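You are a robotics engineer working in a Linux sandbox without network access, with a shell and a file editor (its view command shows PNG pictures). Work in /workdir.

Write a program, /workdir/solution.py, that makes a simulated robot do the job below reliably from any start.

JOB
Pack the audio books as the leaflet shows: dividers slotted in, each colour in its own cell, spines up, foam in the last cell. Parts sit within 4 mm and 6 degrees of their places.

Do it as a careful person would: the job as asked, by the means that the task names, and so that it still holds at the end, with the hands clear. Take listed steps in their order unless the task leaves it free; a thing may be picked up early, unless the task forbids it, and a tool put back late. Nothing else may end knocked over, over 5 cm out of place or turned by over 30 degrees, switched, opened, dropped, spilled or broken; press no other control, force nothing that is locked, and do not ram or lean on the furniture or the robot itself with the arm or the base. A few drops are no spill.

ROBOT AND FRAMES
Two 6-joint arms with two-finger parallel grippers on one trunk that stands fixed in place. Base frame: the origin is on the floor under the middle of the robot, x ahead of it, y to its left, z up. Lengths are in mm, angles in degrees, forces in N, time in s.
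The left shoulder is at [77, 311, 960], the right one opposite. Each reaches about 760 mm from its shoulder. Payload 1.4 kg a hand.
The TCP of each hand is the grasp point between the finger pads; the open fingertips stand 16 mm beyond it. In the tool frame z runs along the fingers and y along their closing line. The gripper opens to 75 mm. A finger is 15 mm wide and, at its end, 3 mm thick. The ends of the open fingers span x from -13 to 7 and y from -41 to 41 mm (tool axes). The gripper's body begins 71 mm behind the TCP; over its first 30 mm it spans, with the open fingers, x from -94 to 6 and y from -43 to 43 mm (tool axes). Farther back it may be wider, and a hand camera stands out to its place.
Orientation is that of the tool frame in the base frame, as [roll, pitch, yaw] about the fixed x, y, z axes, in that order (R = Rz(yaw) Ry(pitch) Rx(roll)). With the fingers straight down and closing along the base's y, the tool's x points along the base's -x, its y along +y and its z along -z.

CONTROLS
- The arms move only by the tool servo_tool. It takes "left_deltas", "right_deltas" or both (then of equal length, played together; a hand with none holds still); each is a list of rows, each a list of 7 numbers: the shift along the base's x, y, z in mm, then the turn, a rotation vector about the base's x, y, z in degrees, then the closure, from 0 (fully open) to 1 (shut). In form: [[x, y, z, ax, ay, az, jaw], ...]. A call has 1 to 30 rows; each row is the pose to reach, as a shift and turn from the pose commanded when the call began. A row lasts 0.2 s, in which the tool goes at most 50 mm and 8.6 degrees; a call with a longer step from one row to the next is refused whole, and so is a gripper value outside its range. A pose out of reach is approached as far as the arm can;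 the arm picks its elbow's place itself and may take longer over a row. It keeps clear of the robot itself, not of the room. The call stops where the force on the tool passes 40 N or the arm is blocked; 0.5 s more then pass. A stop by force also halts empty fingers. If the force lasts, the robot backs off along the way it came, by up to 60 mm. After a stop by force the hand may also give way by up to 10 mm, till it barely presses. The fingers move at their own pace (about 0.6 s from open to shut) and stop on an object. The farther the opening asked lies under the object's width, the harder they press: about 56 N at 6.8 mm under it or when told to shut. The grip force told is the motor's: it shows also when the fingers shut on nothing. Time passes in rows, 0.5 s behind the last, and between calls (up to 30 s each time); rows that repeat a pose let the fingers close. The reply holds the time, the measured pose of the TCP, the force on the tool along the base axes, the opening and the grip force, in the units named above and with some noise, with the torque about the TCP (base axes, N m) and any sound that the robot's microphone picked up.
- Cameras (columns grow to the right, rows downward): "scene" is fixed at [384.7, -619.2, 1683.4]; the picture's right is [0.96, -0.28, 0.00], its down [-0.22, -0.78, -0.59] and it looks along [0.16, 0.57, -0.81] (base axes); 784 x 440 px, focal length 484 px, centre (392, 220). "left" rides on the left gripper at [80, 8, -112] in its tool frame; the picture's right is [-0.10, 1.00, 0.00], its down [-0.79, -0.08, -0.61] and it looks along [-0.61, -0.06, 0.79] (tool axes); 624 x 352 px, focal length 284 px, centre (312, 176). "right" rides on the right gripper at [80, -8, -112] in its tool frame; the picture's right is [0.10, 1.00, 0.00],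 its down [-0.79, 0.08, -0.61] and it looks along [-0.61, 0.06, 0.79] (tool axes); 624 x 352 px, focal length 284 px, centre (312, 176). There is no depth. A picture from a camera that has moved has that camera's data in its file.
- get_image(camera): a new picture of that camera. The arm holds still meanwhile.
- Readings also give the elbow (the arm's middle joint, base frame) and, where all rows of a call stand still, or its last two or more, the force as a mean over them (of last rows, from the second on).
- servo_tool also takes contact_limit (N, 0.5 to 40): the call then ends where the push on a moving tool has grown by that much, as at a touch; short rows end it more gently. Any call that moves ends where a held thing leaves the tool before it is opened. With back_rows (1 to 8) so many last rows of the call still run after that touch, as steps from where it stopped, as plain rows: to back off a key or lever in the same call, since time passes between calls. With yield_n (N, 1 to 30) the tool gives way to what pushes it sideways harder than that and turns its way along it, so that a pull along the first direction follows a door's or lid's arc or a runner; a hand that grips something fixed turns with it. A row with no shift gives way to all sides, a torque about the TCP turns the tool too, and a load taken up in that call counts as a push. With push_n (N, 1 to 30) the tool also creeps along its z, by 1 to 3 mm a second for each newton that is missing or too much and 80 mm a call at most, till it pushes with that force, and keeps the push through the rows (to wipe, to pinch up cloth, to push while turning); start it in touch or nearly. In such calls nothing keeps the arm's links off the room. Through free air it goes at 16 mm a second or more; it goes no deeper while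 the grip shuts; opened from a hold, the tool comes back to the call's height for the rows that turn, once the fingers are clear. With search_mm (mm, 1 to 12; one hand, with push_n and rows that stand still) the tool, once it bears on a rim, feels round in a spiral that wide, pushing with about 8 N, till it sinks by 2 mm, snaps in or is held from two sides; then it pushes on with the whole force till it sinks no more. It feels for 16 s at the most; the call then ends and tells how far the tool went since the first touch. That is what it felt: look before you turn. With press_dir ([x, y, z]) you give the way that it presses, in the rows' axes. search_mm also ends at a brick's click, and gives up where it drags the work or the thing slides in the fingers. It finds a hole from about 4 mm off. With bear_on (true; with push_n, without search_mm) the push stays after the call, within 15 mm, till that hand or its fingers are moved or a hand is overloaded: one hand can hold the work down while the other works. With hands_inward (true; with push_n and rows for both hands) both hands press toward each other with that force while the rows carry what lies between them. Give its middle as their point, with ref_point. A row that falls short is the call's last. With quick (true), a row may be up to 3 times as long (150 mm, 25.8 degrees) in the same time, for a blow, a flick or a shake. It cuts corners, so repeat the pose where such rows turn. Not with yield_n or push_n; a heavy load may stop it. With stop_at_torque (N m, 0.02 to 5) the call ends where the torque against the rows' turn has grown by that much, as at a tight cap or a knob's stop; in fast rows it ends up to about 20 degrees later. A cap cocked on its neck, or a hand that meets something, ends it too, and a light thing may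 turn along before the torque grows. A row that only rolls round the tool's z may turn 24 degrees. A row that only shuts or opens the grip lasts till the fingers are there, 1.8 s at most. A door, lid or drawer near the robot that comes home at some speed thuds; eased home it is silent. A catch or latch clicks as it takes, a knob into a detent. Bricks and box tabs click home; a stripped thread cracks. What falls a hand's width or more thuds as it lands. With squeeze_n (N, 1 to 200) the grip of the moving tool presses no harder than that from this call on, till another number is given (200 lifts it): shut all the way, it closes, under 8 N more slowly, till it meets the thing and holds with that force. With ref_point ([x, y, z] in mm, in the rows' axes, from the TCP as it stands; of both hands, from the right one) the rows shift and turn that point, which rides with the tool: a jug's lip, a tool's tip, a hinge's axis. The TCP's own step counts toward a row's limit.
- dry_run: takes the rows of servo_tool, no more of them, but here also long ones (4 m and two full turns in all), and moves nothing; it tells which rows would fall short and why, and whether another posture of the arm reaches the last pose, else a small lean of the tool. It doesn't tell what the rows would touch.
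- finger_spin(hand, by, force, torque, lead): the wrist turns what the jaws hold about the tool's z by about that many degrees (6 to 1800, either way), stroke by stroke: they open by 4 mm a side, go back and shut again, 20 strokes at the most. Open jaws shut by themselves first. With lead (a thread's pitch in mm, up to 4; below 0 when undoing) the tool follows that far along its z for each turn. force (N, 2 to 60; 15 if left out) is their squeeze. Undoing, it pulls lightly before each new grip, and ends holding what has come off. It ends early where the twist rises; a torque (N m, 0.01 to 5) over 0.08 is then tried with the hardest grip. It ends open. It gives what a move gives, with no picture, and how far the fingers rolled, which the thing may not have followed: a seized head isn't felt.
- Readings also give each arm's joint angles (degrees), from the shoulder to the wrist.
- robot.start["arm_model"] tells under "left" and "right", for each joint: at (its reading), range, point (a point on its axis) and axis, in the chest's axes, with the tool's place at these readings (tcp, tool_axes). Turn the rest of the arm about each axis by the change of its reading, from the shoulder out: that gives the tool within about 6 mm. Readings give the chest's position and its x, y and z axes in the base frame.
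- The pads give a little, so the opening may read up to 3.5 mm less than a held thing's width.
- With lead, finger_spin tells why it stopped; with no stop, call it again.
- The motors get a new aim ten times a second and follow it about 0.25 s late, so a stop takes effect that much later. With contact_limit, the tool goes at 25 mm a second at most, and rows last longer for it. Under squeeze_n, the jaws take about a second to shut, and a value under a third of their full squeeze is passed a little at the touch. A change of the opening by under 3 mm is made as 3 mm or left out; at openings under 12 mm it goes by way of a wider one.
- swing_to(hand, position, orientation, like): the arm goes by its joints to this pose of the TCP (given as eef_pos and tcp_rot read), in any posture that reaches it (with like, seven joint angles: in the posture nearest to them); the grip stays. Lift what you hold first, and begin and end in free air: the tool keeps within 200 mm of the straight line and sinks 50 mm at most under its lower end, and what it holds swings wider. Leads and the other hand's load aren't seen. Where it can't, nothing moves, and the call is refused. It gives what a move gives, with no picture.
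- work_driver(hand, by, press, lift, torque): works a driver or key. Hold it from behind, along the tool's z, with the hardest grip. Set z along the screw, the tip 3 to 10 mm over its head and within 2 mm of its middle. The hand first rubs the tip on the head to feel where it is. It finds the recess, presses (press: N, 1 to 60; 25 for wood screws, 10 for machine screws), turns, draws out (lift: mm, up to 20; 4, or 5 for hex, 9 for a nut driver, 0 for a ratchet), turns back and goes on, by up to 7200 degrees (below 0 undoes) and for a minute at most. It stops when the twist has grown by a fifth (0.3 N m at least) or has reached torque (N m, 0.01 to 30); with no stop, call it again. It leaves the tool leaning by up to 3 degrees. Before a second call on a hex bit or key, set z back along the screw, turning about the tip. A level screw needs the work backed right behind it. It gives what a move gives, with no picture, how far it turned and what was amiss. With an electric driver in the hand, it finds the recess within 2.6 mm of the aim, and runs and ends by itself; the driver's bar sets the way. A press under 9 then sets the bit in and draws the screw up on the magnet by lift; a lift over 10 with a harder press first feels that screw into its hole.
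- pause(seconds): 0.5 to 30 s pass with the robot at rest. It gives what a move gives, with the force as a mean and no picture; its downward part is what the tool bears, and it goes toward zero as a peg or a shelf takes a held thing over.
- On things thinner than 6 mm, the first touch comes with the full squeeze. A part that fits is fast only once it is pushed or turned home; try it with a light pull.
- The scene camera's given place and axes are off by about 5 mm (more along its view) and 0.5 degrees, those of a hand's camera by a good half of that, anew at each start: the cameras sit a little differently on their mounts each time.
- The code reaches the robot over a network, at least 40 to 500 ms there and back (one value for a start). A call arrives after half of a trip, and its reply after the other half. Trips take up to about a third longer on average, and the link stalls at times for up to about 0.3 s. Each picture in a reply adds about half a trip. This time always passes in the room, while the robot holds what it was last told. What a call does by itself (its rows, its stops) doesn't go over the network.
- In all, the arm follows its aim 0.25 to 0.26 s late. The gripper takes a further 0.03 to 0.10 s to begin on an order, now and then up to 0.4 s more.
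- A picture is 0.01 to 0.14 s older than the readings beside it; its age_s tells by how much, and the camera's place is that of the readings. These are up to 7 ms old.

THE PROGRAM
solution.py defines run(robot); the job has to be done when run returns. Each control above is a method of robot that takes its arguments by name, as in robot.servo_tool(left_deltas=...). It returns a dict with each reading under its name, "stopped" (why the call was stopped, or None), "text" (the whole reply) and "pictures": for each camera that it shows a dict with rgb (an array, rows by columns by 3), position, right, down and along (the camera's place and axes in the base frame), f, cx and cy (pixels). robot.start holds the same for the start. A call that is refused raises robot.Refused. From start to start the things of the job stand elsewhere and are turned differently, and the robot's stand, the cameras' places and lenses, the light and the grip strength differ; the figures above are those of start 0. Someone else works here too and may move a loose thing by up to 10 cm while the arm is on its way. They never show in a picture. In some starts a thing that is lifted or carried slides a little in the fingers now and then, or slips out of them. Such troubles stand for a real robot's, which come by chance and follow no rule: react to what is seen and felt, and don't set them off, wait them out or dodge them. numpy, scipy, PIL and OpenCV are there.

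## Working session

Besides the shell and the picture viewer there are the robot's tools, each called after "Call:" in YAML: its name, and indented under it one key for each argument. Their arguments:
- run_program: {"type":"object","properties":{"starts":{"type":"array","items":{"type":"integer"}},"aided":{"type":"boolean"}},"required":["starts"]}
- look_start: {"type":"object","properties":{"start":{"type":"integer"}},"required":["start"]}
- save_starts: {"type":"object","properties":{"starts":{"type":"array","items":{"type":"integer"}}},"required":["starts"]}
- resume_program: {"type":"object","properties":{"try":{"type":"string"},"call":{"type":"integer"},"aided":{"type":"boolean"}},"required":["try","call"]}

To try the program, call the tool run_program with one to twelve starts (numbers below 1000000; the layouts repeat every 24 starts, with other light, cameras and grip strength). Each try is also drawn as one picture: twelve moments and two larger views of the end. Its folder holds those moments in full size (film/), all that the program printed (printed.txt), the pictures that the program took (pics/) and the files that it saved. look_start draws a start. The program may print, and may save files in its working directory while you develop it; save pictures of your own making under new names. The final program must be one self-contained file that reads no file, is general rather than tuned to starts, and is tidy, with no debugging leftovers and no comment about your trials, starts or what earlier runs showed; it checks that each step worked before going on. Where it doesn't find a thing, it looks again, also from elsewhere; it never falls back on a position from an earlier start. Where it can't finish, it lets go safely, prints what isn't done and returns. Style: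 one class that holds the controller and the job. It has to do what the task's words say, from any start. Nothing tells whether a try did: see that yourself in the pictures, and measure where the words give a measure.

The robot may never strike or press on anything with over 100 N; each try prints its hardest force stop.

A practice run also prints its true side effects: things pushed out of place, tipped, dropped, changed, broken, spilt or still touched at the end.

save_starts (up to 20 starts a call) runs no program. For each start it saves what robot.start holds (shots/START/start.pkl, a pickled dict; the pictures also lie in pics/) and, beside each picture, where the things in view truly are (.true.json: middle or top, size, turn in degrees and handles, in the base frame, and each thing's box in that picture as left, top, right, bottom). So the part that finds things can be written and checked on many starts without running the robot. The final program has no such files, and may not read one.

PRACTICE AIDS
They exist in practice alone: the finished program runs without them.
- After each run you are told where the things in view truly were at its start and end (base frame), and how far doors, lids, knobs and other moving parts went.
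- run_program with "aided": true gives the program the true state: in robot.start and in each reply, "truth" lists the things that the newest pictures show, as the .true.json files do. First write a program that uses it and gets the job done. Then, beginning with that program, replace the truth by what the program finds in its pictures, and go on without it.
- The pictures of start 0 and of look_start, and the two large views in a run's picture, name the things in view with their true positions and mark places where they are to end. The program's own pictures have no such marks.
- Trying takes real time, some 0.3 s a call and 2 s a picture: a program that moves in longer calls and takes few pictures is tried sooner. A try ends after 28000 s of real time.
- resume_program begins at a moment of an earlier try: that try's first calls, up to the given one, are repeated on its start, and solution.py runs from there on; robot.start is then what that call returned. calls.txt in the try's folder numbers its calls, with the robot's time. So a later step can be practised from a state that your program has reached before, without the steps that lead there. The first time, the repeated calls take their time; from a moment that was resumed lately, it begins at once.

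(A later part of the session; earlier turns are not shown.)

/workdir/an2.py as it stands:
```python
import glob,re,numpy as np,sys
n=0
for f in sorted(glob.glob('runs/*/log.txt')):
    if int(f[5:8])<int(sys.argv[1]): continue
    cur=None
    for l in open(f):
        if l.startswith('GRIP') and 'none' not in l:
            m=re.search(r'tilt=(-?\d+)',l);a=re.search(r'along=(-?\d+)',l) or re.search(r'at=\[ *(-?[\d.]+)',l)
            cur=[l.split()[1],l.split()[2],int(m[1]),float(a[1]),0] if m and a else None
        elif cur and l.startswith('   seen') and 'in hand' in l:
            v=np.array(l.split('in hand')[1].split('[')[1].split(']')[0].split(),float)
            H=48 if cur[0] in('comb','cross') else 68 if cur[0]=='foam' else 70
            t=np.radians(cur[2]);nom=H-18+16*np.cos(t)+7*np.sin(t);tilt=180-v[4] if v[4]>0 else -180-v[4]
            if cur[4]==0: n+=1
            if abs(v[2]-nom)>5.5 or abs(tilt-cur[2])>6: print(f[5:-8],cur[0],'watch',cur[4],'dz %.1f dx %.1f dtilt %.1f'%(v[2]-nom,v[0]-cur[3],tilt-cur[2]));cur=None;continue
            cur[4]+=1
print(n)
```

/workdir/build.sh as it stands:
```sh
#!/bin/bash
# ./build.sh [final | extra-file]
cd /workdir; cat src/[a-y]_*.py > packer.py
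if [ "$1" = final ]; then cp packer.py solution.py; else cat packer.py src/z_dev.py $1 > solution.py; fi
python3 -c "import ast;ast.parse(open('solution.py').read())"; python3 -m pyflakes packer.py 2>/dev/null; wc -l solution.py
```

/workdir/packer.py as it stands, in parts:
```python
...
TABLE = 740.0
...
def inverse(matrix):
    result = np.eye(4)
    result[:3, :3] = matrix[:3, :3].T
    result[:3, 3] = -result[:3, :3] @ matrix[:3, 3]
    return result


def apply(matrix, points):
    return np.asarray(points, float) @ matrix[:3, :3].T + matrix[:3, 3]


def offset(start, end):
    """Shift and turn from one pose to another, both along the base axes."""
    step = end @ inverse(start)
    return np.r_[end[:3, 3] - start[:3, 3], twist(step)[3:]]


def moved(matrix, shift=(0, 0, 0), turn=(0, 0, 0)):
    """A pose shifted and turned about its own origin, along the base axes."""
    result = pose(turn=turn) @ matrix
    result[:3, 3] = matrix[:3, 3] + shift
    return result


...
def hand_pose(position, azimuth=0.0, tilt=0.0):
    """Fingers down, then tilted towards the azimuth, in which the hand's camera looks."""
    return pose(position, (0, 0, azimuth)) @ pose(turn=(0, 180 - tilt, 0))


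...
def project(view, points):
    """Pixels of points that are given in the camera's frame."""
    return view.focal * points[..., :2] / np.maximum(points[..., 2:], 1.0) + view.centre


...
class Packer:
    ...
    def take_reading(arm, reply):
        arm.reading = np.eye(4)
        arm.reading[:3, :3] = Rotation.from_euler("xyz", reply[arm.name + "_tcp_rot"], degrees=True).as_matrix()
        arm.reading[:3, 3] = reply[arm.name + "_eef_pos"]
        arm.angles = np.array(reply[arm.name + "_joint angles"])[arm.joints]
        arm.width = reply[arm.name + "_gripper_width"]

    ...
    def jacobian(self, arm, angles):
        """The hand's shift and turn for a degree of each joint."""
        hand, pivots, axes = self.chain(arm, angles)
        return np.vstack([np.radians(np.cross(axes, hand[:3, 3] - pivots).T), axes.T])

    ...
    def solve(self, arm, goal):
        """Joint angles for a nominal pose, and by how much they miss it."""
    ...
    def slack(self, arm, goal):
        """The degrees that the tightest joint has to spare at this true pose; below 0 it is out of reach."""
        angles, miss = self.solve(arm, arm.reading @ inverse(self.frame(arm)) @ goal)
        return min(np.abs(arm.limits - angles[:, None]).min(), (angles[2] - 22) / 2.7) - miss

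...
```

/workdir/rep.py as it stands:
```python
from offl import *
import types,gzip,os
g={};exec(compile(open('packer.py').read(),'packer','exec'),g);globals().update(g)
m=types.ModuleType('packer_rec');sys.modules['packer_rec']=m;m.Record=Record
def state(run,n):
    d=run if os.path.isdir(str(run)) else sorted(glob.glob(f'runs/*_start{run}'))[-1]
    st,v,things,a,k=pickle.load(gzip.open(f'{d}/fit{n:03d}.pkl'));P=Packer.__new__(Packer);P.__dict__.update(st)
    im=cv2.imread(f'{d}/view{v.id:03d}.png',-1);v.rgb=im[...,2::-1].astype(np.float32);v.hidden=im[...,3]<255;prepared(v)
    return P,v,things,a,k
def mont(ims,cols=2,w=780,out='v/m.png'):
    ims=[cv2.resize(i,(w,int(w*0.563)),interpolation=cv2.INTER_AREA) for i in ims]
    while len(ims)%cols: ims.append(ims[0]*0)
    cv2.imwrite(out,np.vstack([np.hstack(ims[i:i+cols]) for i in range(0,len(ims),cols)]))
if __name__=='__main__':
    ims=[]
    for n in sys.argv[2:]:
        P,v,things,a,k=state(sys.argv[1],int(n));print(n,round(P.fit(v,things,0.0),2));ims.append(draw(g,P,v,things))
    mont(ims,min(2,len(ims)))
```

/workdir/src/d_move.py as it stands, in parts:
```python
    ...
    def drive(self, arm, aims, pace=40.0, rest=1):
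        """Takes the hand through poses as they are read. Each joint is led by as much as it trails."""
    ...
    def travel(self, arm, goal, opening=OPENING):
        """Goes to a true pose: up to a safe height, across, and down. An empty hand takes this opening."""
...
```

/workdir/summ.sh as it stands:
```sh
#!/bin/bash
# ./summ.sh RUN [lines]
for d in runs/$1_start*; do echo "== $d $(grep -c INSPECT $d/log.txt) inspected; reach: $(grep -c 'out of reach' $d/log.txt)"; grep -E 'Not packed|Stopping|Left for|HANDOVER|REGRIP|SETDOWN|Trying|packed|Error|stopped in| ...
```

```bash
cd /workdir && ./summ.sh 022 24; python3 an2.py 22
```

```text
== runs/022_start100 19 inspected; reach: 0
Trying again: the far end of the comb divider doesn't go in
Trying again: the far end of the comb divider doesn't go in
REGRIP comb divider left at=[-62.    0.   46.8] tilt=8 lean=0 roll=0 open=22 serves=True cost=8 #109
Trying again: the comb divider doesn't go down
REGRIP comb divider left at=[-62.    0.   46.8] tilt=8 lean=0 roll=0 open=22 serves=True cost=8 #137
Trying again: the far end of the comb divider doesn't go in
REGRIP comb divider left at=[-62.    0.   46.8] tilt=8 lean=0 roll=0 open=22 serves=True cost=8 #164
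Trying again: the far end of the comb divider doesn't go in
Trying again: the far end of the comb divider doesn't go in
The box is packed.
== runs/022_start101 9 inspected; reach: 9
Trying again: the left hand doesn't get to its place
Trying again: the left hand can't go where it should
Trying again: the left hand can't go where it should
Trying again: the left hand can't go where it should
Left for later: the left hand can't go where it should
Trying again: there is no room to set the blue cassette down
Trying again: there is no room to set the blue cassette down
Trying again: there is no room to set the blue cassette down
Stopping: there is no room to set the blue cassette down
Trying again: there is no room to set the blue cassette down
Trying again: there is no room to set the blue cassette down
Trying again: there is no room to set the blue cassette down
Not packed: purple cassette, purple cassette, white cassette, green cassette, blue cassette, orange cassette, green cassette, blue cassette, orange ca
== runs/022_start106 0 inspected; reach: 0
Trying again: the far end of the comb divider doesn't go in
Trying again: the comb divider caught on the rim
Trying again: the left hand doesn't get to its place
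Trying again: the left hand doesn't get to its place
Trying again: the comb divider caught on the rim
Trying again: the left hand doesn't get to its place
Trying again: the left hand doesn't get to its place
Trying again: the comb divider caught on the rim
Trying again: the far end of the comb divider doesn't go in
Left for later: the far end of the comb divider doesn't go in
Trying again: the left hand doesn't get to its place
Trying again: the left hand doesn't get to its place
Trying again: the left hand doesn't get to its place
Stopping: the left hand doesn't get to its place
Trying again: the left hand doesn't get to its place
Trying again: the left hand doesn't get to its place
Trying again: the left hand doesn't get to its place
Not packed: purple cassette, purple cassette, white cassette, green cassette, yellow cassette, blue cassette, red cassette, comb divider, cross divide
== runs/022_start58 8 inspected; reach: 443
Trying again: the right hand can't go where it should
Trying again: the right hand can't go where it should
Trying again: the right hand can't go where it should
Left for later: the right hand can't go where it should
Trying again: the right hand can't go where it should
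Trying again: the right hand can't go where it should
Trying again: the right hand can't go where it should
Left for later: the right hand can't go where it should
Trying again: the right hand can't go where it should
Trying again: the right hand can't go where it should
Trying again: the right hand can't go where it should
Left for later: the right hand can't go where it should
Trying again: the right hand can't go where it should
Trying again: the right hand can't go where it should
Trying again: the right hand can't go where it should
Left for later: the right hand can't go where it should
Trying again: the right hand can't go where it should
Trying again: the right hand can't go where it should
Trying again: the right hand can't go where it should
Left for later: the right hand can't go where it should
Trying again: the right hand can't go where it should
Trying again: the right hand can't go where it should
Trying again: the right hand can't go where it should
Left for later: the right hand can't go where it should
022_start100 comb watch 4 dz 8.1 dx 0.7 dtilt -3.1
022_start106 comb watch 2 dz -7.0 dx 6.1 dtilt 6.0
022_start58 cross watch 0 dz 5.6 dx -2.2 dtilt 4.6
37
```

```bash
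cd /workdir && echo "--- 101"; grep -v '^      fit' runs/022_start101/log.txt | tail -42 | head -32 | cut -c1-230; echo "--- 58"; grep -v '^      fit' runs/022_start58/log.txt | grep -m1 -B8 -A8 '!!' | cut -c1-230
```

```text
--- 101
      try [ 5.7  1.8  3.3 -0.3  0.3  0.2] [ 7.5 -4.5  7.5  0.5 -1.2 -0.1]
      try [ 5.7  2.2  4.  -0.3  0.4  0.2] [ 7.5 -4.7  7.5  0.5 -1.3 -0.1]
      try [ 5.4  1.6  3.7 -0.2  0.2  0.2] [ 7.5 -5.1  7.5  0.4 -1.4 -0.1]
      try [ 5.7  1.2  4.  -0.1  0.2  0.2] [ 7.5 -5.3  7.5  0.4 -1.4 -0.1]
      try [ 5.6  1.4  3.6 -0.4  0.1 -0.2] [ 7.5 -5.5  7.5  0.4 -1.5 -0.1]
      try [ 5.9  1.2  4.4  0.   0.3 -0. ] [ 7.5 -5.7  7.5  0.3 -1.5 -0.2]
Trying again: the left hand doesn't get to its place
   glide [  4.  -26.5 115.6] [112.  -26.6 130.5] #282
   seen [  8.6 -28.1 109.6] [116.3 -27.8 126.2] in hand [-22.4  -0.4  68.5  -0.1 156.1   0.1] #285
      try [ 2.8 -0.7 -0.8  0.4 -0.6 -0.2] [ 7.5 -5.8  7.5  0.3 -1.5 -0.1]
      try [ 1.7 -0.8 -1.6  0.2 -0.3 -0.1] [ 7.5 -5.6  7.5  0.4 -1.2 -0.2]
   settle [  6.7 -27.1  84.5] [114.5 -27.  100.2] #287
   glide [  5.2 -28.2  46.1] [113.  -28.5  62.4] #288
   seen [  4.9 -26.7  46. ] [112.8 -27.3  61.7] in hand [-22.6  -0.4  68.7  -0.1 156.    0.2] #290
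   glide [  1.3 -28.5  35.2] [110.3 -28.5  38. ] #291
   seen [  0.6 -29.9  34.5] [109.5 -30.5  37.3] in hand [-22.2  -0.5  68.6  -0.2 156.1   0.3] #293
   glide [  0.9 -31.4  11.3] [109.9 -31.   12.7] #294
   seen [  0.3 -31.1  11.5] [109.2 -30.7  12.8] in hand [-21.9  -0.5  68.3  -0.2 156.    0.3] #296
INSPECT blue cassette m=0.76 [-1.6  0.2  1.4  1.8 -1.   0. ] True #300
GRIP blue cassette right at=[-20.    0.   69.5] tilt=24 lean=0 roll=0 open=36 serves=True cost=24 #300
   !! call 301 558.4 left hand out of reach, approached as far as the arm can: row 22 (row 22: joint 4 at its end (1 is at the shoulder); short by 8.0 mm and 3.0 degrees) [[500.5, 236.9, 961.5]]
   !! call 303 565.3 left hand out of reach, approached as far as the arm can: row 2 (row 2: joint 4 at its end (1 is at the shoulder); short by 18.0 mm and 4.0 degrees) [[504.5, 235.1, 967.3]]
      try [-1.6  0.2 -1.4 -0.2 -0.4  0.3] [ 1.8  2.   3.9  0.5 -0.6 -0.2]
   closed 16.5
   glide [ -86.9 -213.4  123.3] [  22.  -217.2  124.2] #309
   !! call 310 581.4 left hand out of reach, approached as far as the arm can: row 1 (row 1: joint 4 at its end (1 is at the shoulder); short by 10.0 mm and 1.0 degrees) [[518.6, 228.3, 974.1]]
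Trying again: the left hand can't go where it should
   !! call 311 582.4 left hand out of reach, approached as far as the arm can: row 1 (row 1: joint 4 at its end (1 is at the shoulder); short by 18.0 mm and 1.0 degrees) [[525.9, 223.3, 975.8]]
Trying again: the left hand can't go where it should
   !! call 312 583.3 left hand out of reach, approached as far as the arm can: row 1 (row 1: joint 4 at its end (1 is at the shoulder); short by 19.0 mm and 0.0 degrees) [[533.1, 221.0, 973.3]]
Trying again: the left hand can't go where it should
   !! call 313 584.2 left hand out of reach, approached as far as the arm can: row 1 (row 1: joint 4 at its end (1 is at the shoulder); short by 20.0 mm and 0.0 degrees) [[540.7, 219.0, 972.3]]
--- 58
      try [ 1.6 -0.8  1.   0.2  0.4 -0.2] [ 0.6  0.6  4.5  0.4 -0.6 -0. ]
   settle [ 7.4 70.5 82.5] [115.5  70.7  96.9] #187
   glide [ 6.2 68.2 44.1] [114.2  68.4  59.2] #188
   seen [ 5.1 69.8 45. ] [113.   70.   60.5] in hand [-28.3   0.2  69.    0.  151.9  -0. ] #190
   glide [ 0.9 69.1 34.7] [109.9  69.6  36.2] #191
   seen [ 1.1 69.7 34.2] [110.1  70.3  36.2] in hand [-28.4   0.2  70.    0.1 152.3   0. ] #193
   glide [ 2.  70.1 31.2] [111.   70.2  31.8] #194
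   seen [ 2.4 70.2 30.5] [111.4  70.4  32.2] in hand [-28.2   0.2  70.8   0.  152.8   0. ] #196
   !! call 198 416.4 right hand out of reach, approached as far as the arm can: row 5 (row 5: the arm can't take that pose from this posture; short by 7.0 mm and 0.0 degrees) [[483.5, 102.9, 891.7]]
INSPECT red cassette m=0.65 [-0.7  0.2  2.2 -1.2 -2.2 -0.1] True #200
GRIP yellow cassette left at=[-12.    0.   69.4] tilt=18 lean=0 roll=0 open=36 serves=True cost=18 #200
      try [ 2.5 -0.1  2.8 -0.1 -0.2  0. ] [-0.3 -1.7 -7.5  0.4  0.1 -0. ]
   closed 16.2
   glide [ 56.9 330.5 108.3] [165.8 328.9 105.3] #207
   seen [  5.6  13.7 108.7] [113.6  12.2 124. ] in hand [-11.6   0.   66.4  -0.  162.5  -0.1] #211
      try [ 4.4  1.3  4.7 -0.1  0.7  0.2] [ 0.1 -1.7 -5.8  0.4  0.1 -0. ]
      try [ 1.5  0.5 -1.7 -0.1  0.3  0.2] [ 0.7 -1.9 -2.3  0.3 -0.2 -0. ]
```

```bash
cd /workdir && echo "--- 106"; grep -v '^      try' runs/022_start106/log.txt | awk '/^WALL/{c++} c>=1' | head -75 | cut -c1-170
```

```text
--- 106
WALL left [-119.2   20.    50.   122.   122.   -10.7] 7/7 from [630.8  48.8  -1.2] #25
      fit 42 view 11 left boxx1 m=0.58 z=1.7
   closed 11.8
      fit 43 view 12 left boxx1 m=0.71 z=2.0
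WALL left [-25.   85.3  50.    0.  170.    0. ] 2/2 from [446.2  24.    2. ] #44
      fit 44 view 13 left boxx1 m=0.63 z=1.8
   closed 10.6
      fit 45 view 14 left boxx1 m=0.74 z=0.9
      fit 46 view 15 left boxx1 m=0.81 z=2.4
LABEL -1 box [446.1  18.1   0.2] #61
GRIP comb divider left at=[-62.    0.   46.8] tilt=8 lean=0 roll=0 open=22 serves=True cost=8 #61
      fit 47 view 16 left rackx10 m=0.66 z=3.0
   closed 2.3
   glide [-37.1 422.9 121.7] [129.9 421.8 121.4] #67
      fit 48 view 17 right boxx1 m=0.53 z=2.5
      fit 49 view 18 left boxx1 m=0.64 z=2.4
      fit 50 view 18 left combx1 m=0.48 z=2.3
      fit 51 view 17 right combx1 m=0.47 z=1.8
   seen [ 0.  87.8 85.6] [  3.9 -78.8  96. ] in hand [-58.7   0.2  46.4   0.5 170.3   0.1] #70
   settle [ 0.4 82.9 61.3] [  1.  -83.2  79. ] #74
   glide [-0.7 83.2 52.4] [ -1.  -82.9  69.8] #75
      fit 52 view 19 right boxx1 m=0.53 z=1.4
      fit 53 view 20 left boxx1 m=0.59 z=2.2
      fit 54 view 20 left combx1 m=0.60 z=1.2
      fit 55 view 19 right combx1 m=0.37 z=0.9
      fit 56 view 19 right combx1 m=0.42 z=2.6
   seen [ 0.1 84.  52.7] [ -0.9 -82.3  68.3] in hand [-57.6   0.2  46.5   0.4 169.8   0.1] #77
   glide [-0.5 84.8 52.7] [ -0.4 -82.2  52.4] #78
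      fit 57 view 21 right boxx1 m=0.53 z=0.7
      fit 58 view 22 left boxx1 m=0.59 z=1.5
      fit 59 view 22 left combx1 m=0.68 z=1.6
      fit 60 view 21 right combx1 m=0.35 z=1.7
      fit 61 view 21 right combx1 m=0.42 z=2.0
   seen [ 0.3 88.6 61.7] [ -0.3 -78.1  50.5] in hand [-55.9   0.1  39.8  -0.1 166.    0.7] #80
   wiggle [ 0.6 89.3 61.8] [  1.2 -77.3  50.5] #81
      fit 62 view 23 right boxx1 m=0.53 z=0.5
      fit 63 view 24 left boxx1 m=0.57 z=3.7
      fit 64 view 24 left combx1 m=0.74 z=1.3
      fit 65 view 23 right combx1 m=0.36 z=2.1
      fit 66 view 23 right combx1 m=0.52 z=2.7
   seen [ 1.7 80.2 64. ] [ -0.3 -86.8  60.1] in hand [-62.   -0.   36.2  -1.1 168.5   0.8] #83
Trying again: the far end of the comb divider doesn't go in
   glide [  1.3  80.1 122.3] [ -0.8 -86.9 118.3] #84
      fit 67 view 25 right boxx1 m=0.52 z=0.6
      fit 68 view 26 left boxx1 m=0.59 z=1.9
      fit 69 view 26 left combx1 m=0.61 z=1.5
      fit 70 view 25 right combx1 m=0.55 z=1.9
   seen [ 1.4 93.5 82.8] [  0.6 -73.2  92.8] in hand [-52.5   0.1  39.8  -1.4 165.7   0.5] #87
   settle [-0.8 89.3 61.7] [ -0.4 -77.1  75.5] #99
   glide [-0.9 88.9 60.8] [ -0.8 -77.5  74.6] #100
   wiggle [ 1.3 89.9 61.5] [  1.  -76.5  75.1] #101
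      fit 71 view 27 right boxx1 m=0.52 z=0.9
      fit 72 view 28 left boxx1 m=0.58 z=6.2
      fit 73 view 28 left combx1 m=0.60 z=0.6
      fit 74 view 27 right combx1 m=0.68 z=2.3
   seen [ 3.  92.8 62.1] [  3.  -73.6  76.1] in hand [-51.1   0.1  38.   -1.5 166.    0.5] #103
Trying again: the comb divider caught on the rim
   glide [ 12.   89.  119.1] [ 10.7 -77.3 134.5] #104
      fit 75 view 29 right boxx1 m=0.52 z=3.0
      fit 76 view 30 left boxx1 m=0.61 z=2.6
      fit 77 view 30 left combx1 m=0.57 z=0.6
      fit 78 view 29 right combx1 m=0.46 z=2.7
   seen [ 8.1 75.  86.9] [  6.9 -90.9 105.6] in hand [-52.1   0.   37.8  -1.2 165.1   0.5] #107
Trying again: the left hand doesn't get to its place
   glide [ -0.3  79.8 112.9] [  0.4 -85.8 134.4] #120
      fit 79 view 31 right boxx1 m=0.52 z=1.1
      fit 80 view 32 left boxx1 m=0.59 z=2.0
      fit 81 view 32 left combx1 m=0.63 z=0.5
      fit 82 view 31 right combx1 m=0.51 z=0.5
   seen [ 2.5 81.7 88.7] [  2.7 -84.3 107.6] in hand [-52.3  -0.   37.7  -1.2 165.1   0.5] #124
Trying again: the left hand doesn't get to its place
   glide [  3.6  74.4 119. ] [  3.6 -90.7 143.9] #137
      fit 83 view 33 right boxx1 m=0.53 z=1.6
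      fit 84 view 34 left boxx1 m=0.60 z=1.7
      fit 85 view 34 left combx1 m=0.63 z=0.5
```

```bash
cd /workdir && export OMP_NUM_THREADS=1 OPENBLAS_NUM_THREADS=1 && tail -12 rep.py; python3 rep.py runs/022_start106 48 49 50 51 55 60
```

```text
    st,v,things,a,k=pickle.load(gzip.open(f'{d}/fit{n:03d}.pkl'));P=Packer.__new__(Packer);P.__dict__.update(st)
    im=cv2.imread(f'{d}/view{v.id:03d}.png',-1);v.rgb=im[...,2::-1].astype(np.float32);v.hidden=im[...,3]<255;prepared(v)
    return P,v,things,a,k
def mont(ims,cols=2,w=780,out='v/m.png'):
    ims=[cv2.resize(i,(w,int(w*0.563)),interpolation=cv2.INTER_AREA) for i in ims]
    while len(ims)%cols: ims.append(ims[0]*0)
    cv2.imwrite(out,np.vstack([np.hstack(ims[i:i+cols]) for i in range(0,len(ims),cols)]))
if __name__=='__main__':
    ims=[]
    for n in sys.argv[2:]:
        P,v,things,a,k=state(sys.argv[1],int(n));print(n,round(P.fit(v,things,0.0),2));ims.append(draw(g,P,v,things))
    mont(ims,min(2,len(ims)))
48 0.53
49 0.64
50 0.48
51 0.47
55 0.37
60 0.35
```

View /workdir/v/m.png

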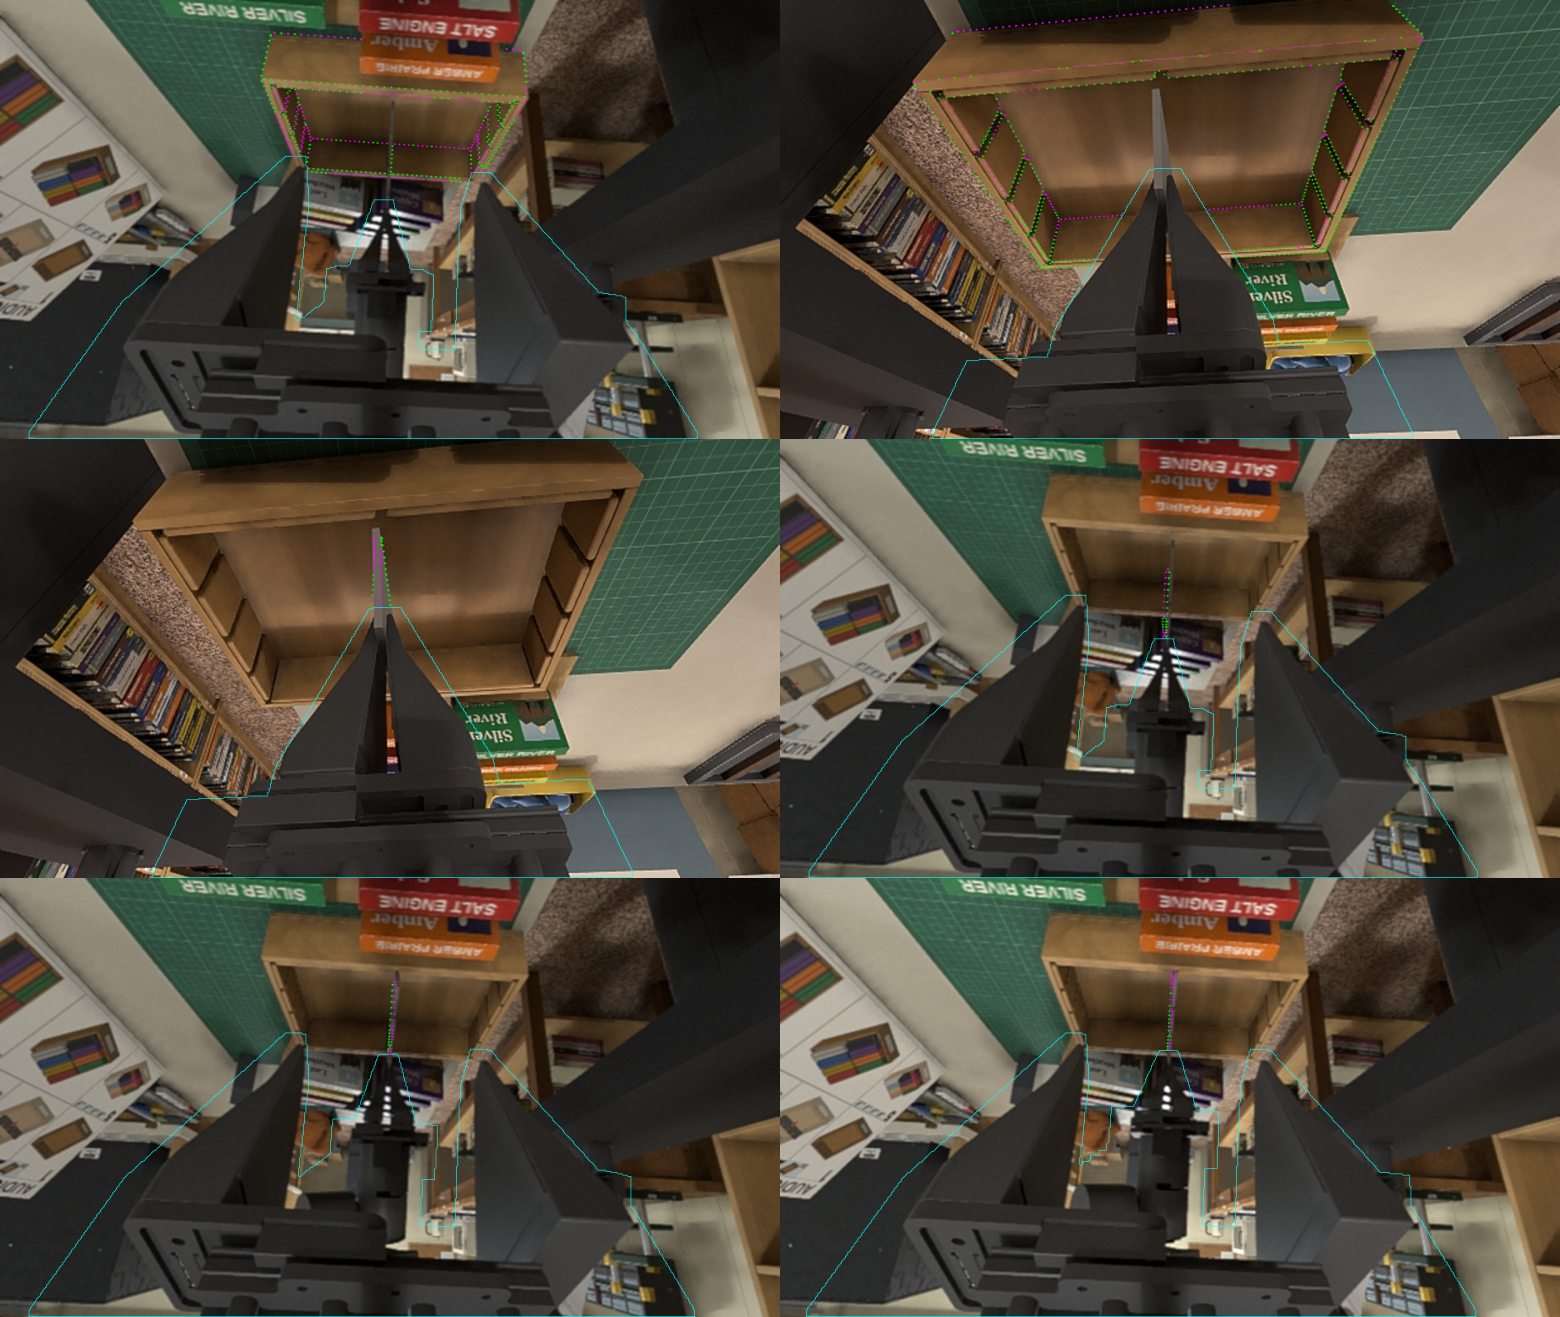

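```bash
cd /workdir && cat > ex8.py <<'EOF'
def _main(P):
    R=P.robot.r;arm=P.arms[0]
    def txt(rep): return [l[:150] for l in rep['text'].split('\n') if not l.startswith(('left_','right_','chest','left joints'))]
    def go(rows,show=False):
        rep=R.servo_tool(left_deltas=[[*r,0,0,0,0] for r in rows]);P.take_reading(arm,rep)
        if show: print('   TEXT',txt(rep))
        return arm.reading[:3,3].copy()
    print(arm.limits.T)
    for trial,(start,tilt,step,n,off) in enumerate((((540,200,900),20,(12,0,0),8,(0,0,0)),((540,200,900),20,(30,0,0),4,(-8,0,8)),((440,230,960),0,(20,0,0),8,(0,0,0)),((440,230,960),0,(20,0,10),8,(-8,0,0)),((400,230,900),10,(2,0,0),2,(0,0,0)),((400,230,900),10,(2,0,0),2,(0,0,5)))):
        P.travel(arm,hand_pose((420,200,930),0,20))
        hand=hand_pose(start,12,tilt);P.drive(arm,[hand],rest=5)
        print('TRIAL',trial,'cmd',arm.command[:3,3],'read',arm.reading[:3,3],arm.angles)
        r=go([np.array(step)*k for k in range(1,n+1)],True);print('  read',r,arm.angles)
        aim=moved(arm.reading,off);eul=Rotation.from_matrix(aim[:3,:3]).as_euler('xyz',degrees=True)
        try:
            rep=R.swing_to(hand='left',position=aim[:3,3].tolist(),orientation=eul.tolist(),like=np.insert(arm.angles,2,0).tolist());P.take_reading(arm,rep)
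            print('  swing',txt(rep),'miss',offset(aim,arm.reading),arm.angles)
        except R.Refused as e: print('  REFUSED',e)
        back=np.array([-100,40,0.]);a0=arm.angles
        r=go([back*k/5 for k in range(1,6)]+[back]*4)
        lead=P.jacobian(arm,arm.angles)@(P.SAG+P.PLAY*np.sign(arm.angles-a0))
        cmd=moved(arm.reading,lead[:3],lead[3:])
        print('  => command minus aim',offset(aim,moved(cmd,-back)))
        arm.command=cmd;arm.trim=np.zeros(6)
EOF
./build.sh ex8.py
```

```text
2108 solution.py
```

Call:
run_program:
  starts: [100]
  aided: true

```text
start 100: the program ran to its end; ended at 66 s after 31 calls; force stops 0; side effects: none; picture: runs/023_start100/film.png
truly, at the start (base frame, mm): cassette box middle [619.0, 57.0, 768.0], turned -78.0 degrees; comb divider middle [445.0, 442.0, 770.0], turned 0.0 degrees; cross divider middle [445.0, 482.0, 770.0], turned 0.0 degrees; cross divider middle [445.0, -282.0, 770.0], turned 0.0 degrees; cross divider middle [445.0, -322.0, 770.0], turned 0.0 degrees; boxed cassette middle [379.0, -155.0, 781.0], turned -90.0 degrees; boxed cassette middle [511.0, 395.0, 781.0], turned -90.0 degrees; boxed cassette middle [511.0, -235.0, 781.0], turned -90.0 degrees; boxed cassette middle [511.0, 355.0, 781.0], turned -90.0 degrees; boxed cassette middle [379.0, -195.0, 781.0], turned -90.0 degrees; boxed cassette middle [379.0, 395.0, 781.0], turned -90.0 degrees; boxed cassette middle [379.0, -235.0, 781.0], turned -90.0 degrees; boxed cassette middle [511.0, 315.0, 781.0], turned -90.0 degrees; boxed cassette middle [379.0, 355.0, 781.0], turned -90.0 degrees; boxed cassette middle [511.0, -155.0, 781.0], turned -90.0 degrees; boxed cassette middle [379.0, -115.0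, 781.0], turned -90.0 degrees
truly, at the end (base frame, mm): cassette box middle [619.0, 57.0, 768.0], turned -78.0 degrees; comb divider middle [445.0, 442.0, 770.0], turned 0.0 degrees; cross divider middle [445.0, 482.0, 770.0], turned 0.0 degrees; cross divider middle [445.0, -282.0, 770.0], turned 0.0 degrees; cross divider middle [445.0, -322.0, 770.0], turned 0.0 degrees; boxed cassette middle [379.0, -155.0, 781.0], turned -90.0 degrees; boxed cassette middle [511.0, 395.0, 781.0], turned -90.0 degrees; boxed cassette middle [511.0, -235.0, 781.0], turned -90.0 degrees; boxed cassette middle [511.0, 355.0, 781.0], turned -90.0 degrees; boxed cassette middle [379.0, -195.0, 781.0], turned -90.0 degrees; boxed cassette middle [379.0, 395.0, 781.0], turned -90.0 degrees; boxed cassette middle [379.0, -235.0, 781.0], turned -90.0 degrees; boxed cassette middle [511.0, 315.0, 781.0], turned -90.0 degrees; boxed cassette middle [379.0, 355.0, 781.0], turned -90.0 degrees; boxed cassette middle [511.0, -155.0, 781.0], turned -90.0 degrees; boxed cassette middle [379.0, -115.0, 781.0], turned -90.0 degrees
```

```bash
cd /workdir && cat runs/023_start100/log.txt | cut -c1-330
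```

```text
[[-148.  -88.    2.  -88.    2. -118.]
 [ 173.  118.  175.   88.  178.  118.]]
TRIAL 0 cmd [540.8 202.4 896.3] read [537.7 199.1 899.4] [12.6 43.1 63.4 55.6 98.  23.4]
   TEXT ['clock: 7.4', "left hand out of reach, approached as far as the arm can: row 5 (row 5: the arm can't take that pose from this posture; short by 9.0 mm and 0.0 degree"]
  read [587.3 200.2 891.7] [11.4 69.  16.4 77.8 98.  22.8]
  swing ['clock: 8.5'] miss [-2.3 -0.6 -2.9  0.1  0.6 -0.1] [11.5 68.1 18.9 76.9 98.1 22.8]
  => command minus aim [ 0.2  1.3  7.5 -0.2 -2.4  0.1]
TRIAL 1 cmd [540.8 202.4 896.3] read [539.8 198.7 892.6] [12.6 46.  59.5 58.3 98.  23.4]
   TEXT ['clock: 18.0', "left hand out of reach, approached as far as the arm can: row 2 (row 2: the arm can't take that pose from this posture; short by 19.0 mm and 0.0 degre"]
  read [579.7 198.6 885.6] [11.7 68.1 19.4 77.7 98.  23. ]
  swing ['clock: 19.2'] miss [ 4.  -1.1  5.6 -0.3 -1.6 -0.2] [11.9 60.3 31.9 71.4 98.  23.1]
  => command minus aim [-4.4  0.8 -7.5  0.3  0.8  0.1]
TRIAL 2 cmd [440.8 230.  957.4] read [439.4 230.3 959.2] [ 8.3 36.7 60.8 82.9 90.5 20.7]
   TEXT ['clock: 30.5', 'left hand out of reach, approached as far as the arm can: row 2 (row 2: joint 4 at its end (1 is at the shoulder); short by 17.0 mm and 0.0 degrees)']
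  read [464.7 230.2 960.4] [ 7.7 44.1 47.8 87.8 90.2 20.4]
  swing ['clock: 31.6'] miss [-0.5 -0.2  0.   0.1  0.1  0. ] [ 7.8 44.2 47.7 88.  90.3 20.4]
  => command minus aim [-0.2  0.2  2.1  0.2 -0.6  0.1]
TRIAL 3 cmd [440.8 230.  957.4] read [438.8 230.4 959.1] [ 8.1 37.1 60.3 83.5 89.9 20. ]
   TEXT ['clock: 41.1', 'left hand out of reach, approached as far as the arm can: row 1 (row 1: joint 4 at its end (1 is at the shoulder); short by 8.0 mm and 0.0 degrees)']
  read [452.3 229.1 965.4] [ 8.  41.6 51.3 87.9 89.9 20. ]
  swing ['clock: 42.2'] miss [ 1.   0.1 -6.9  0.1  0.9 -0.2] [ 8.2 40.1 55.6 86.  90.  20. ]
  => command minus aim [-0.3 -0.6  0.4 -0.1 -0.6  0.1]
TRIAL 4 cmd [395.8 230.8 893.9] read [398.3 230.3 897.6] [10.8 19.5 99.7 52.7 94.  22.5]
   TEXT ['clock: 51.7']
  read [398.1 231.4 894.9] [10.6 20.3 99.2 53.1 94.  22.5]
  swing ['clock: 52.8'] miss [-0.1  0.   0.   0.1 -0.1  0. ] [10.7 20.3 99.3 53.1 94.1 22.4]
  => command minus aim [ 2.4  0.4  1.2  0.  -1.   0.1]
TRIAL 5 cmd [395.8 230.8 893.9] read [394.2 231.1 895.7] [ 10.6  19.5 100.1  53.   93.5  22.1]
   TEXT ['clock: 62.2']
  read [396.  231.3 893.6] [10.5 20.3 99.5 53.2 93.5 22.1]
  swing ['clock: 63.3'] miss [-2.1  0.4 -4.2  0.2  0.5 -0.1] [10.6 20.3 99.3 53.9 93.6 22.1]
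  => command minus aim [ 3.2 -1.3  1.6 -0.1 -1.1  0. ]
```

```bash
cd /workdir && export OMP_NUM_THREADS=1 OPENBLAS_NUM_THREADS=1 && cat > t19.py <<'EOF'
from rep import *
P,v,things,a,k=state('runs/022_start106',51)
arm=P.arms[1];comb=things[0]
for bx,by in((410,0),(410,20),(450,20)):
  for az,dist,h,tilt in((88,228,235,32),(45,228,235,32),(55,228,235,32),(45,190,210,28),(55,200,215,28),(45,170,200,22),(35,170,200,25)):
    d=np.array([np.cos(np.radians(az)),np.sin(np.radians(az))])
    post=hand_pose((*(np.array([bx,by])-dist*d),TABLE+h),az,tilt)
    cam=post@arm.camera.place
    pts=np.array([(bx,by+y,TABLE+z) for y in(-83,83) for z in(9,140)]+[(bx+x,by+y,TABLE+57) for x in(-124,124) for y in(-90,90)])
    px=project(v,apply(inverse(cam),pts))
    print(bx,by,az,dist,h,tilt,'slack %.0f'%P.slack(arm,post),np.round(P.solve(arm,post)[0]),'comb rows',np.round(px[:4,1]),'box cols',np.round(px[4:,0]),'rows',np.round(px[4:,1]))
EOF
python3 t19.py
```

```text
410 0 88 228 235 32 slack 17 [  4.  14.  90.  72.  58. -83.] comb rows [ 41. 135. 114. 184.] box cols [412. 373. 198. 232.] rows [ 77. 145.  60. 135.]
410 0 45 228 235 32 slack 41 [ 34. -29. 130.  47.  84.  -9.] comb rows [ 51. 141. 110. 182.] box cols [338. 412. 203. 287.] rows [ 27. 112. 111. 154.]
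410 0 55 228 235 32 slack 39 [ 21. -23. 126.  49.  73. -30.] comb rows [ 47. 138. 112. 183.] box cols [363. 406. 196. 274.] rows [ 35. 122. 101. 151.]
410 0 45 190 210 28 slack 40 [ 36. -16. 127.  41.  86.  -8.] comb rows [ 59. 156. 124. 203.] box cols [344. 423. 191. 285.] rows [ 25. 125. 125. 172.]
410 0 55 200 215 28 slack 38 [ 26. -14. 124.  45.  77. -26.] comb rows [ 57. 153. 128. 203.] box cols [368. 413. 187. 271.] rows [ 40. 137. 115. 169.]
410 0 45 170 200 22 slack 37 [ 37.  -6. 119.  44.  87.  -7.] comb rows [ 73. 170. 143. 224.] box cols [345. 428. 185. 283.] rows [ 30. 140. 143. 194.]
410 0 35 170 200 25 slack 38 [ 45.  -8. 122.  41.  94.   9.] comb rows [ 69. 168. 129. 212.] box cols [313. 435. 196. 299.] rows [ 14. 117. 144. 185.]
410 20 88 228 235 32 slack 19 [  7.  14.  91.  70.  58. -80.] comb rows [ 41. 135. 114. 184.] box cols [412. 373. 198. 232.] rows [ 77. 145.  60. 135.]
410 20 45 228 235 32 slack 41 [ 39. -26. 129.  45.  87.  -5.] comb rows [ 51. 141. 110. 182.] box cols [338. 412. 203. 287.] rows [ 27. 112. 111. 154.]
410 20 55 228 235 32 slack 39 [ 26. -21. 126.  47.  75. -25.] comb rows [ 47. 138. 112. 183.] box cols [363. 406. 196. 274.] rows [ 35. 122. 101. 151.]
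410 20 45 190 210 28 slack 39 [ 40. -13. 125.  40.  88.  -4.] comb rows [ 59. 156. 124. 203.] box cols [344. 423. 191. 285.] rows [ 25. 125. 125. 172.]
410 20 55 200 215 28 slack 38 [ 30. -12. 123.  44.  79. -22.] comb rows [ 57. 153. 128. 203.] box cols [368. 413. 187. 271.] rows [ 40. 137. 115. 169.]
410 20 45 170 200 22 slack 36 [ 41.  -3. 117.  44.  88.  -4.] comb rows [ 73. 170. 143. 224.] box cols [345. 428. 185. 283.] rows [ 30. 140. 143. 194.]
410 20 35 170 200 25 slack 37 [ 48.  -5. 119.  41.  95.  12.] comb rows [ 69. 168. 129. 212.] box cols [313. 435. 196. 299.] rows [ 14. 117. 144. 185.]
450 20 88 228 235 32 slack 15 [  6.  23.  78.  74.  58. -80.] comb rows [ 41. 135. 114. 184.] box cols [412. 373. 198. 232.] rows [ 77. 145.  60. 135.]
450 20 45 228 235 32 slack 39 [ 32. -18. 124.  43.  83. -11.] comb rows [ 51. 141. 110. 182.] box cols [338. 412. 203. 287.] rows [ 27. 112. 111. 154.]
450 20 55 228 235 32 slack 37 [ 22. -13. 119.  46.  73. -29.] comb rows [ 47. 138. 112. 183.] box cols [363. 406. 196. 274.] rows [ 35. 122. 101. 151.]
450 20 45 190 210 28 slack 36 [ 35.  -6. 118.  40.  85.  -9.] comb rows [ 59. 156. 124. 203.] box cols [344. 423. 191. 285.] rows [ 25. 125. 125. 172.]
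450 20 55 200 215 28 slack 35 [ 26.  -4. 116.  44.  77. -26.] comb rows [ 57. 153. 128. 203.] box cols [368. 413. 187. 271.] rows [ 40. 137. 115. 169.]
450 20 45 170 200 22 slack 33 [ 36.   4. 110.  44.  87.  -8.] comb rows [ 73. 170. 143. 224.] box cols [345. 428. 185. 283.] rows [ 30. 140. 143. 194.]
450 20 35 170 200 25 slack 35 [ 42.   1. 113.  41.  93.   7.] comb rows [ 69. 168. 129. 212.] box cols [313. 435. 196. 299.] rows [ 14. 117. 144. 185.]
```

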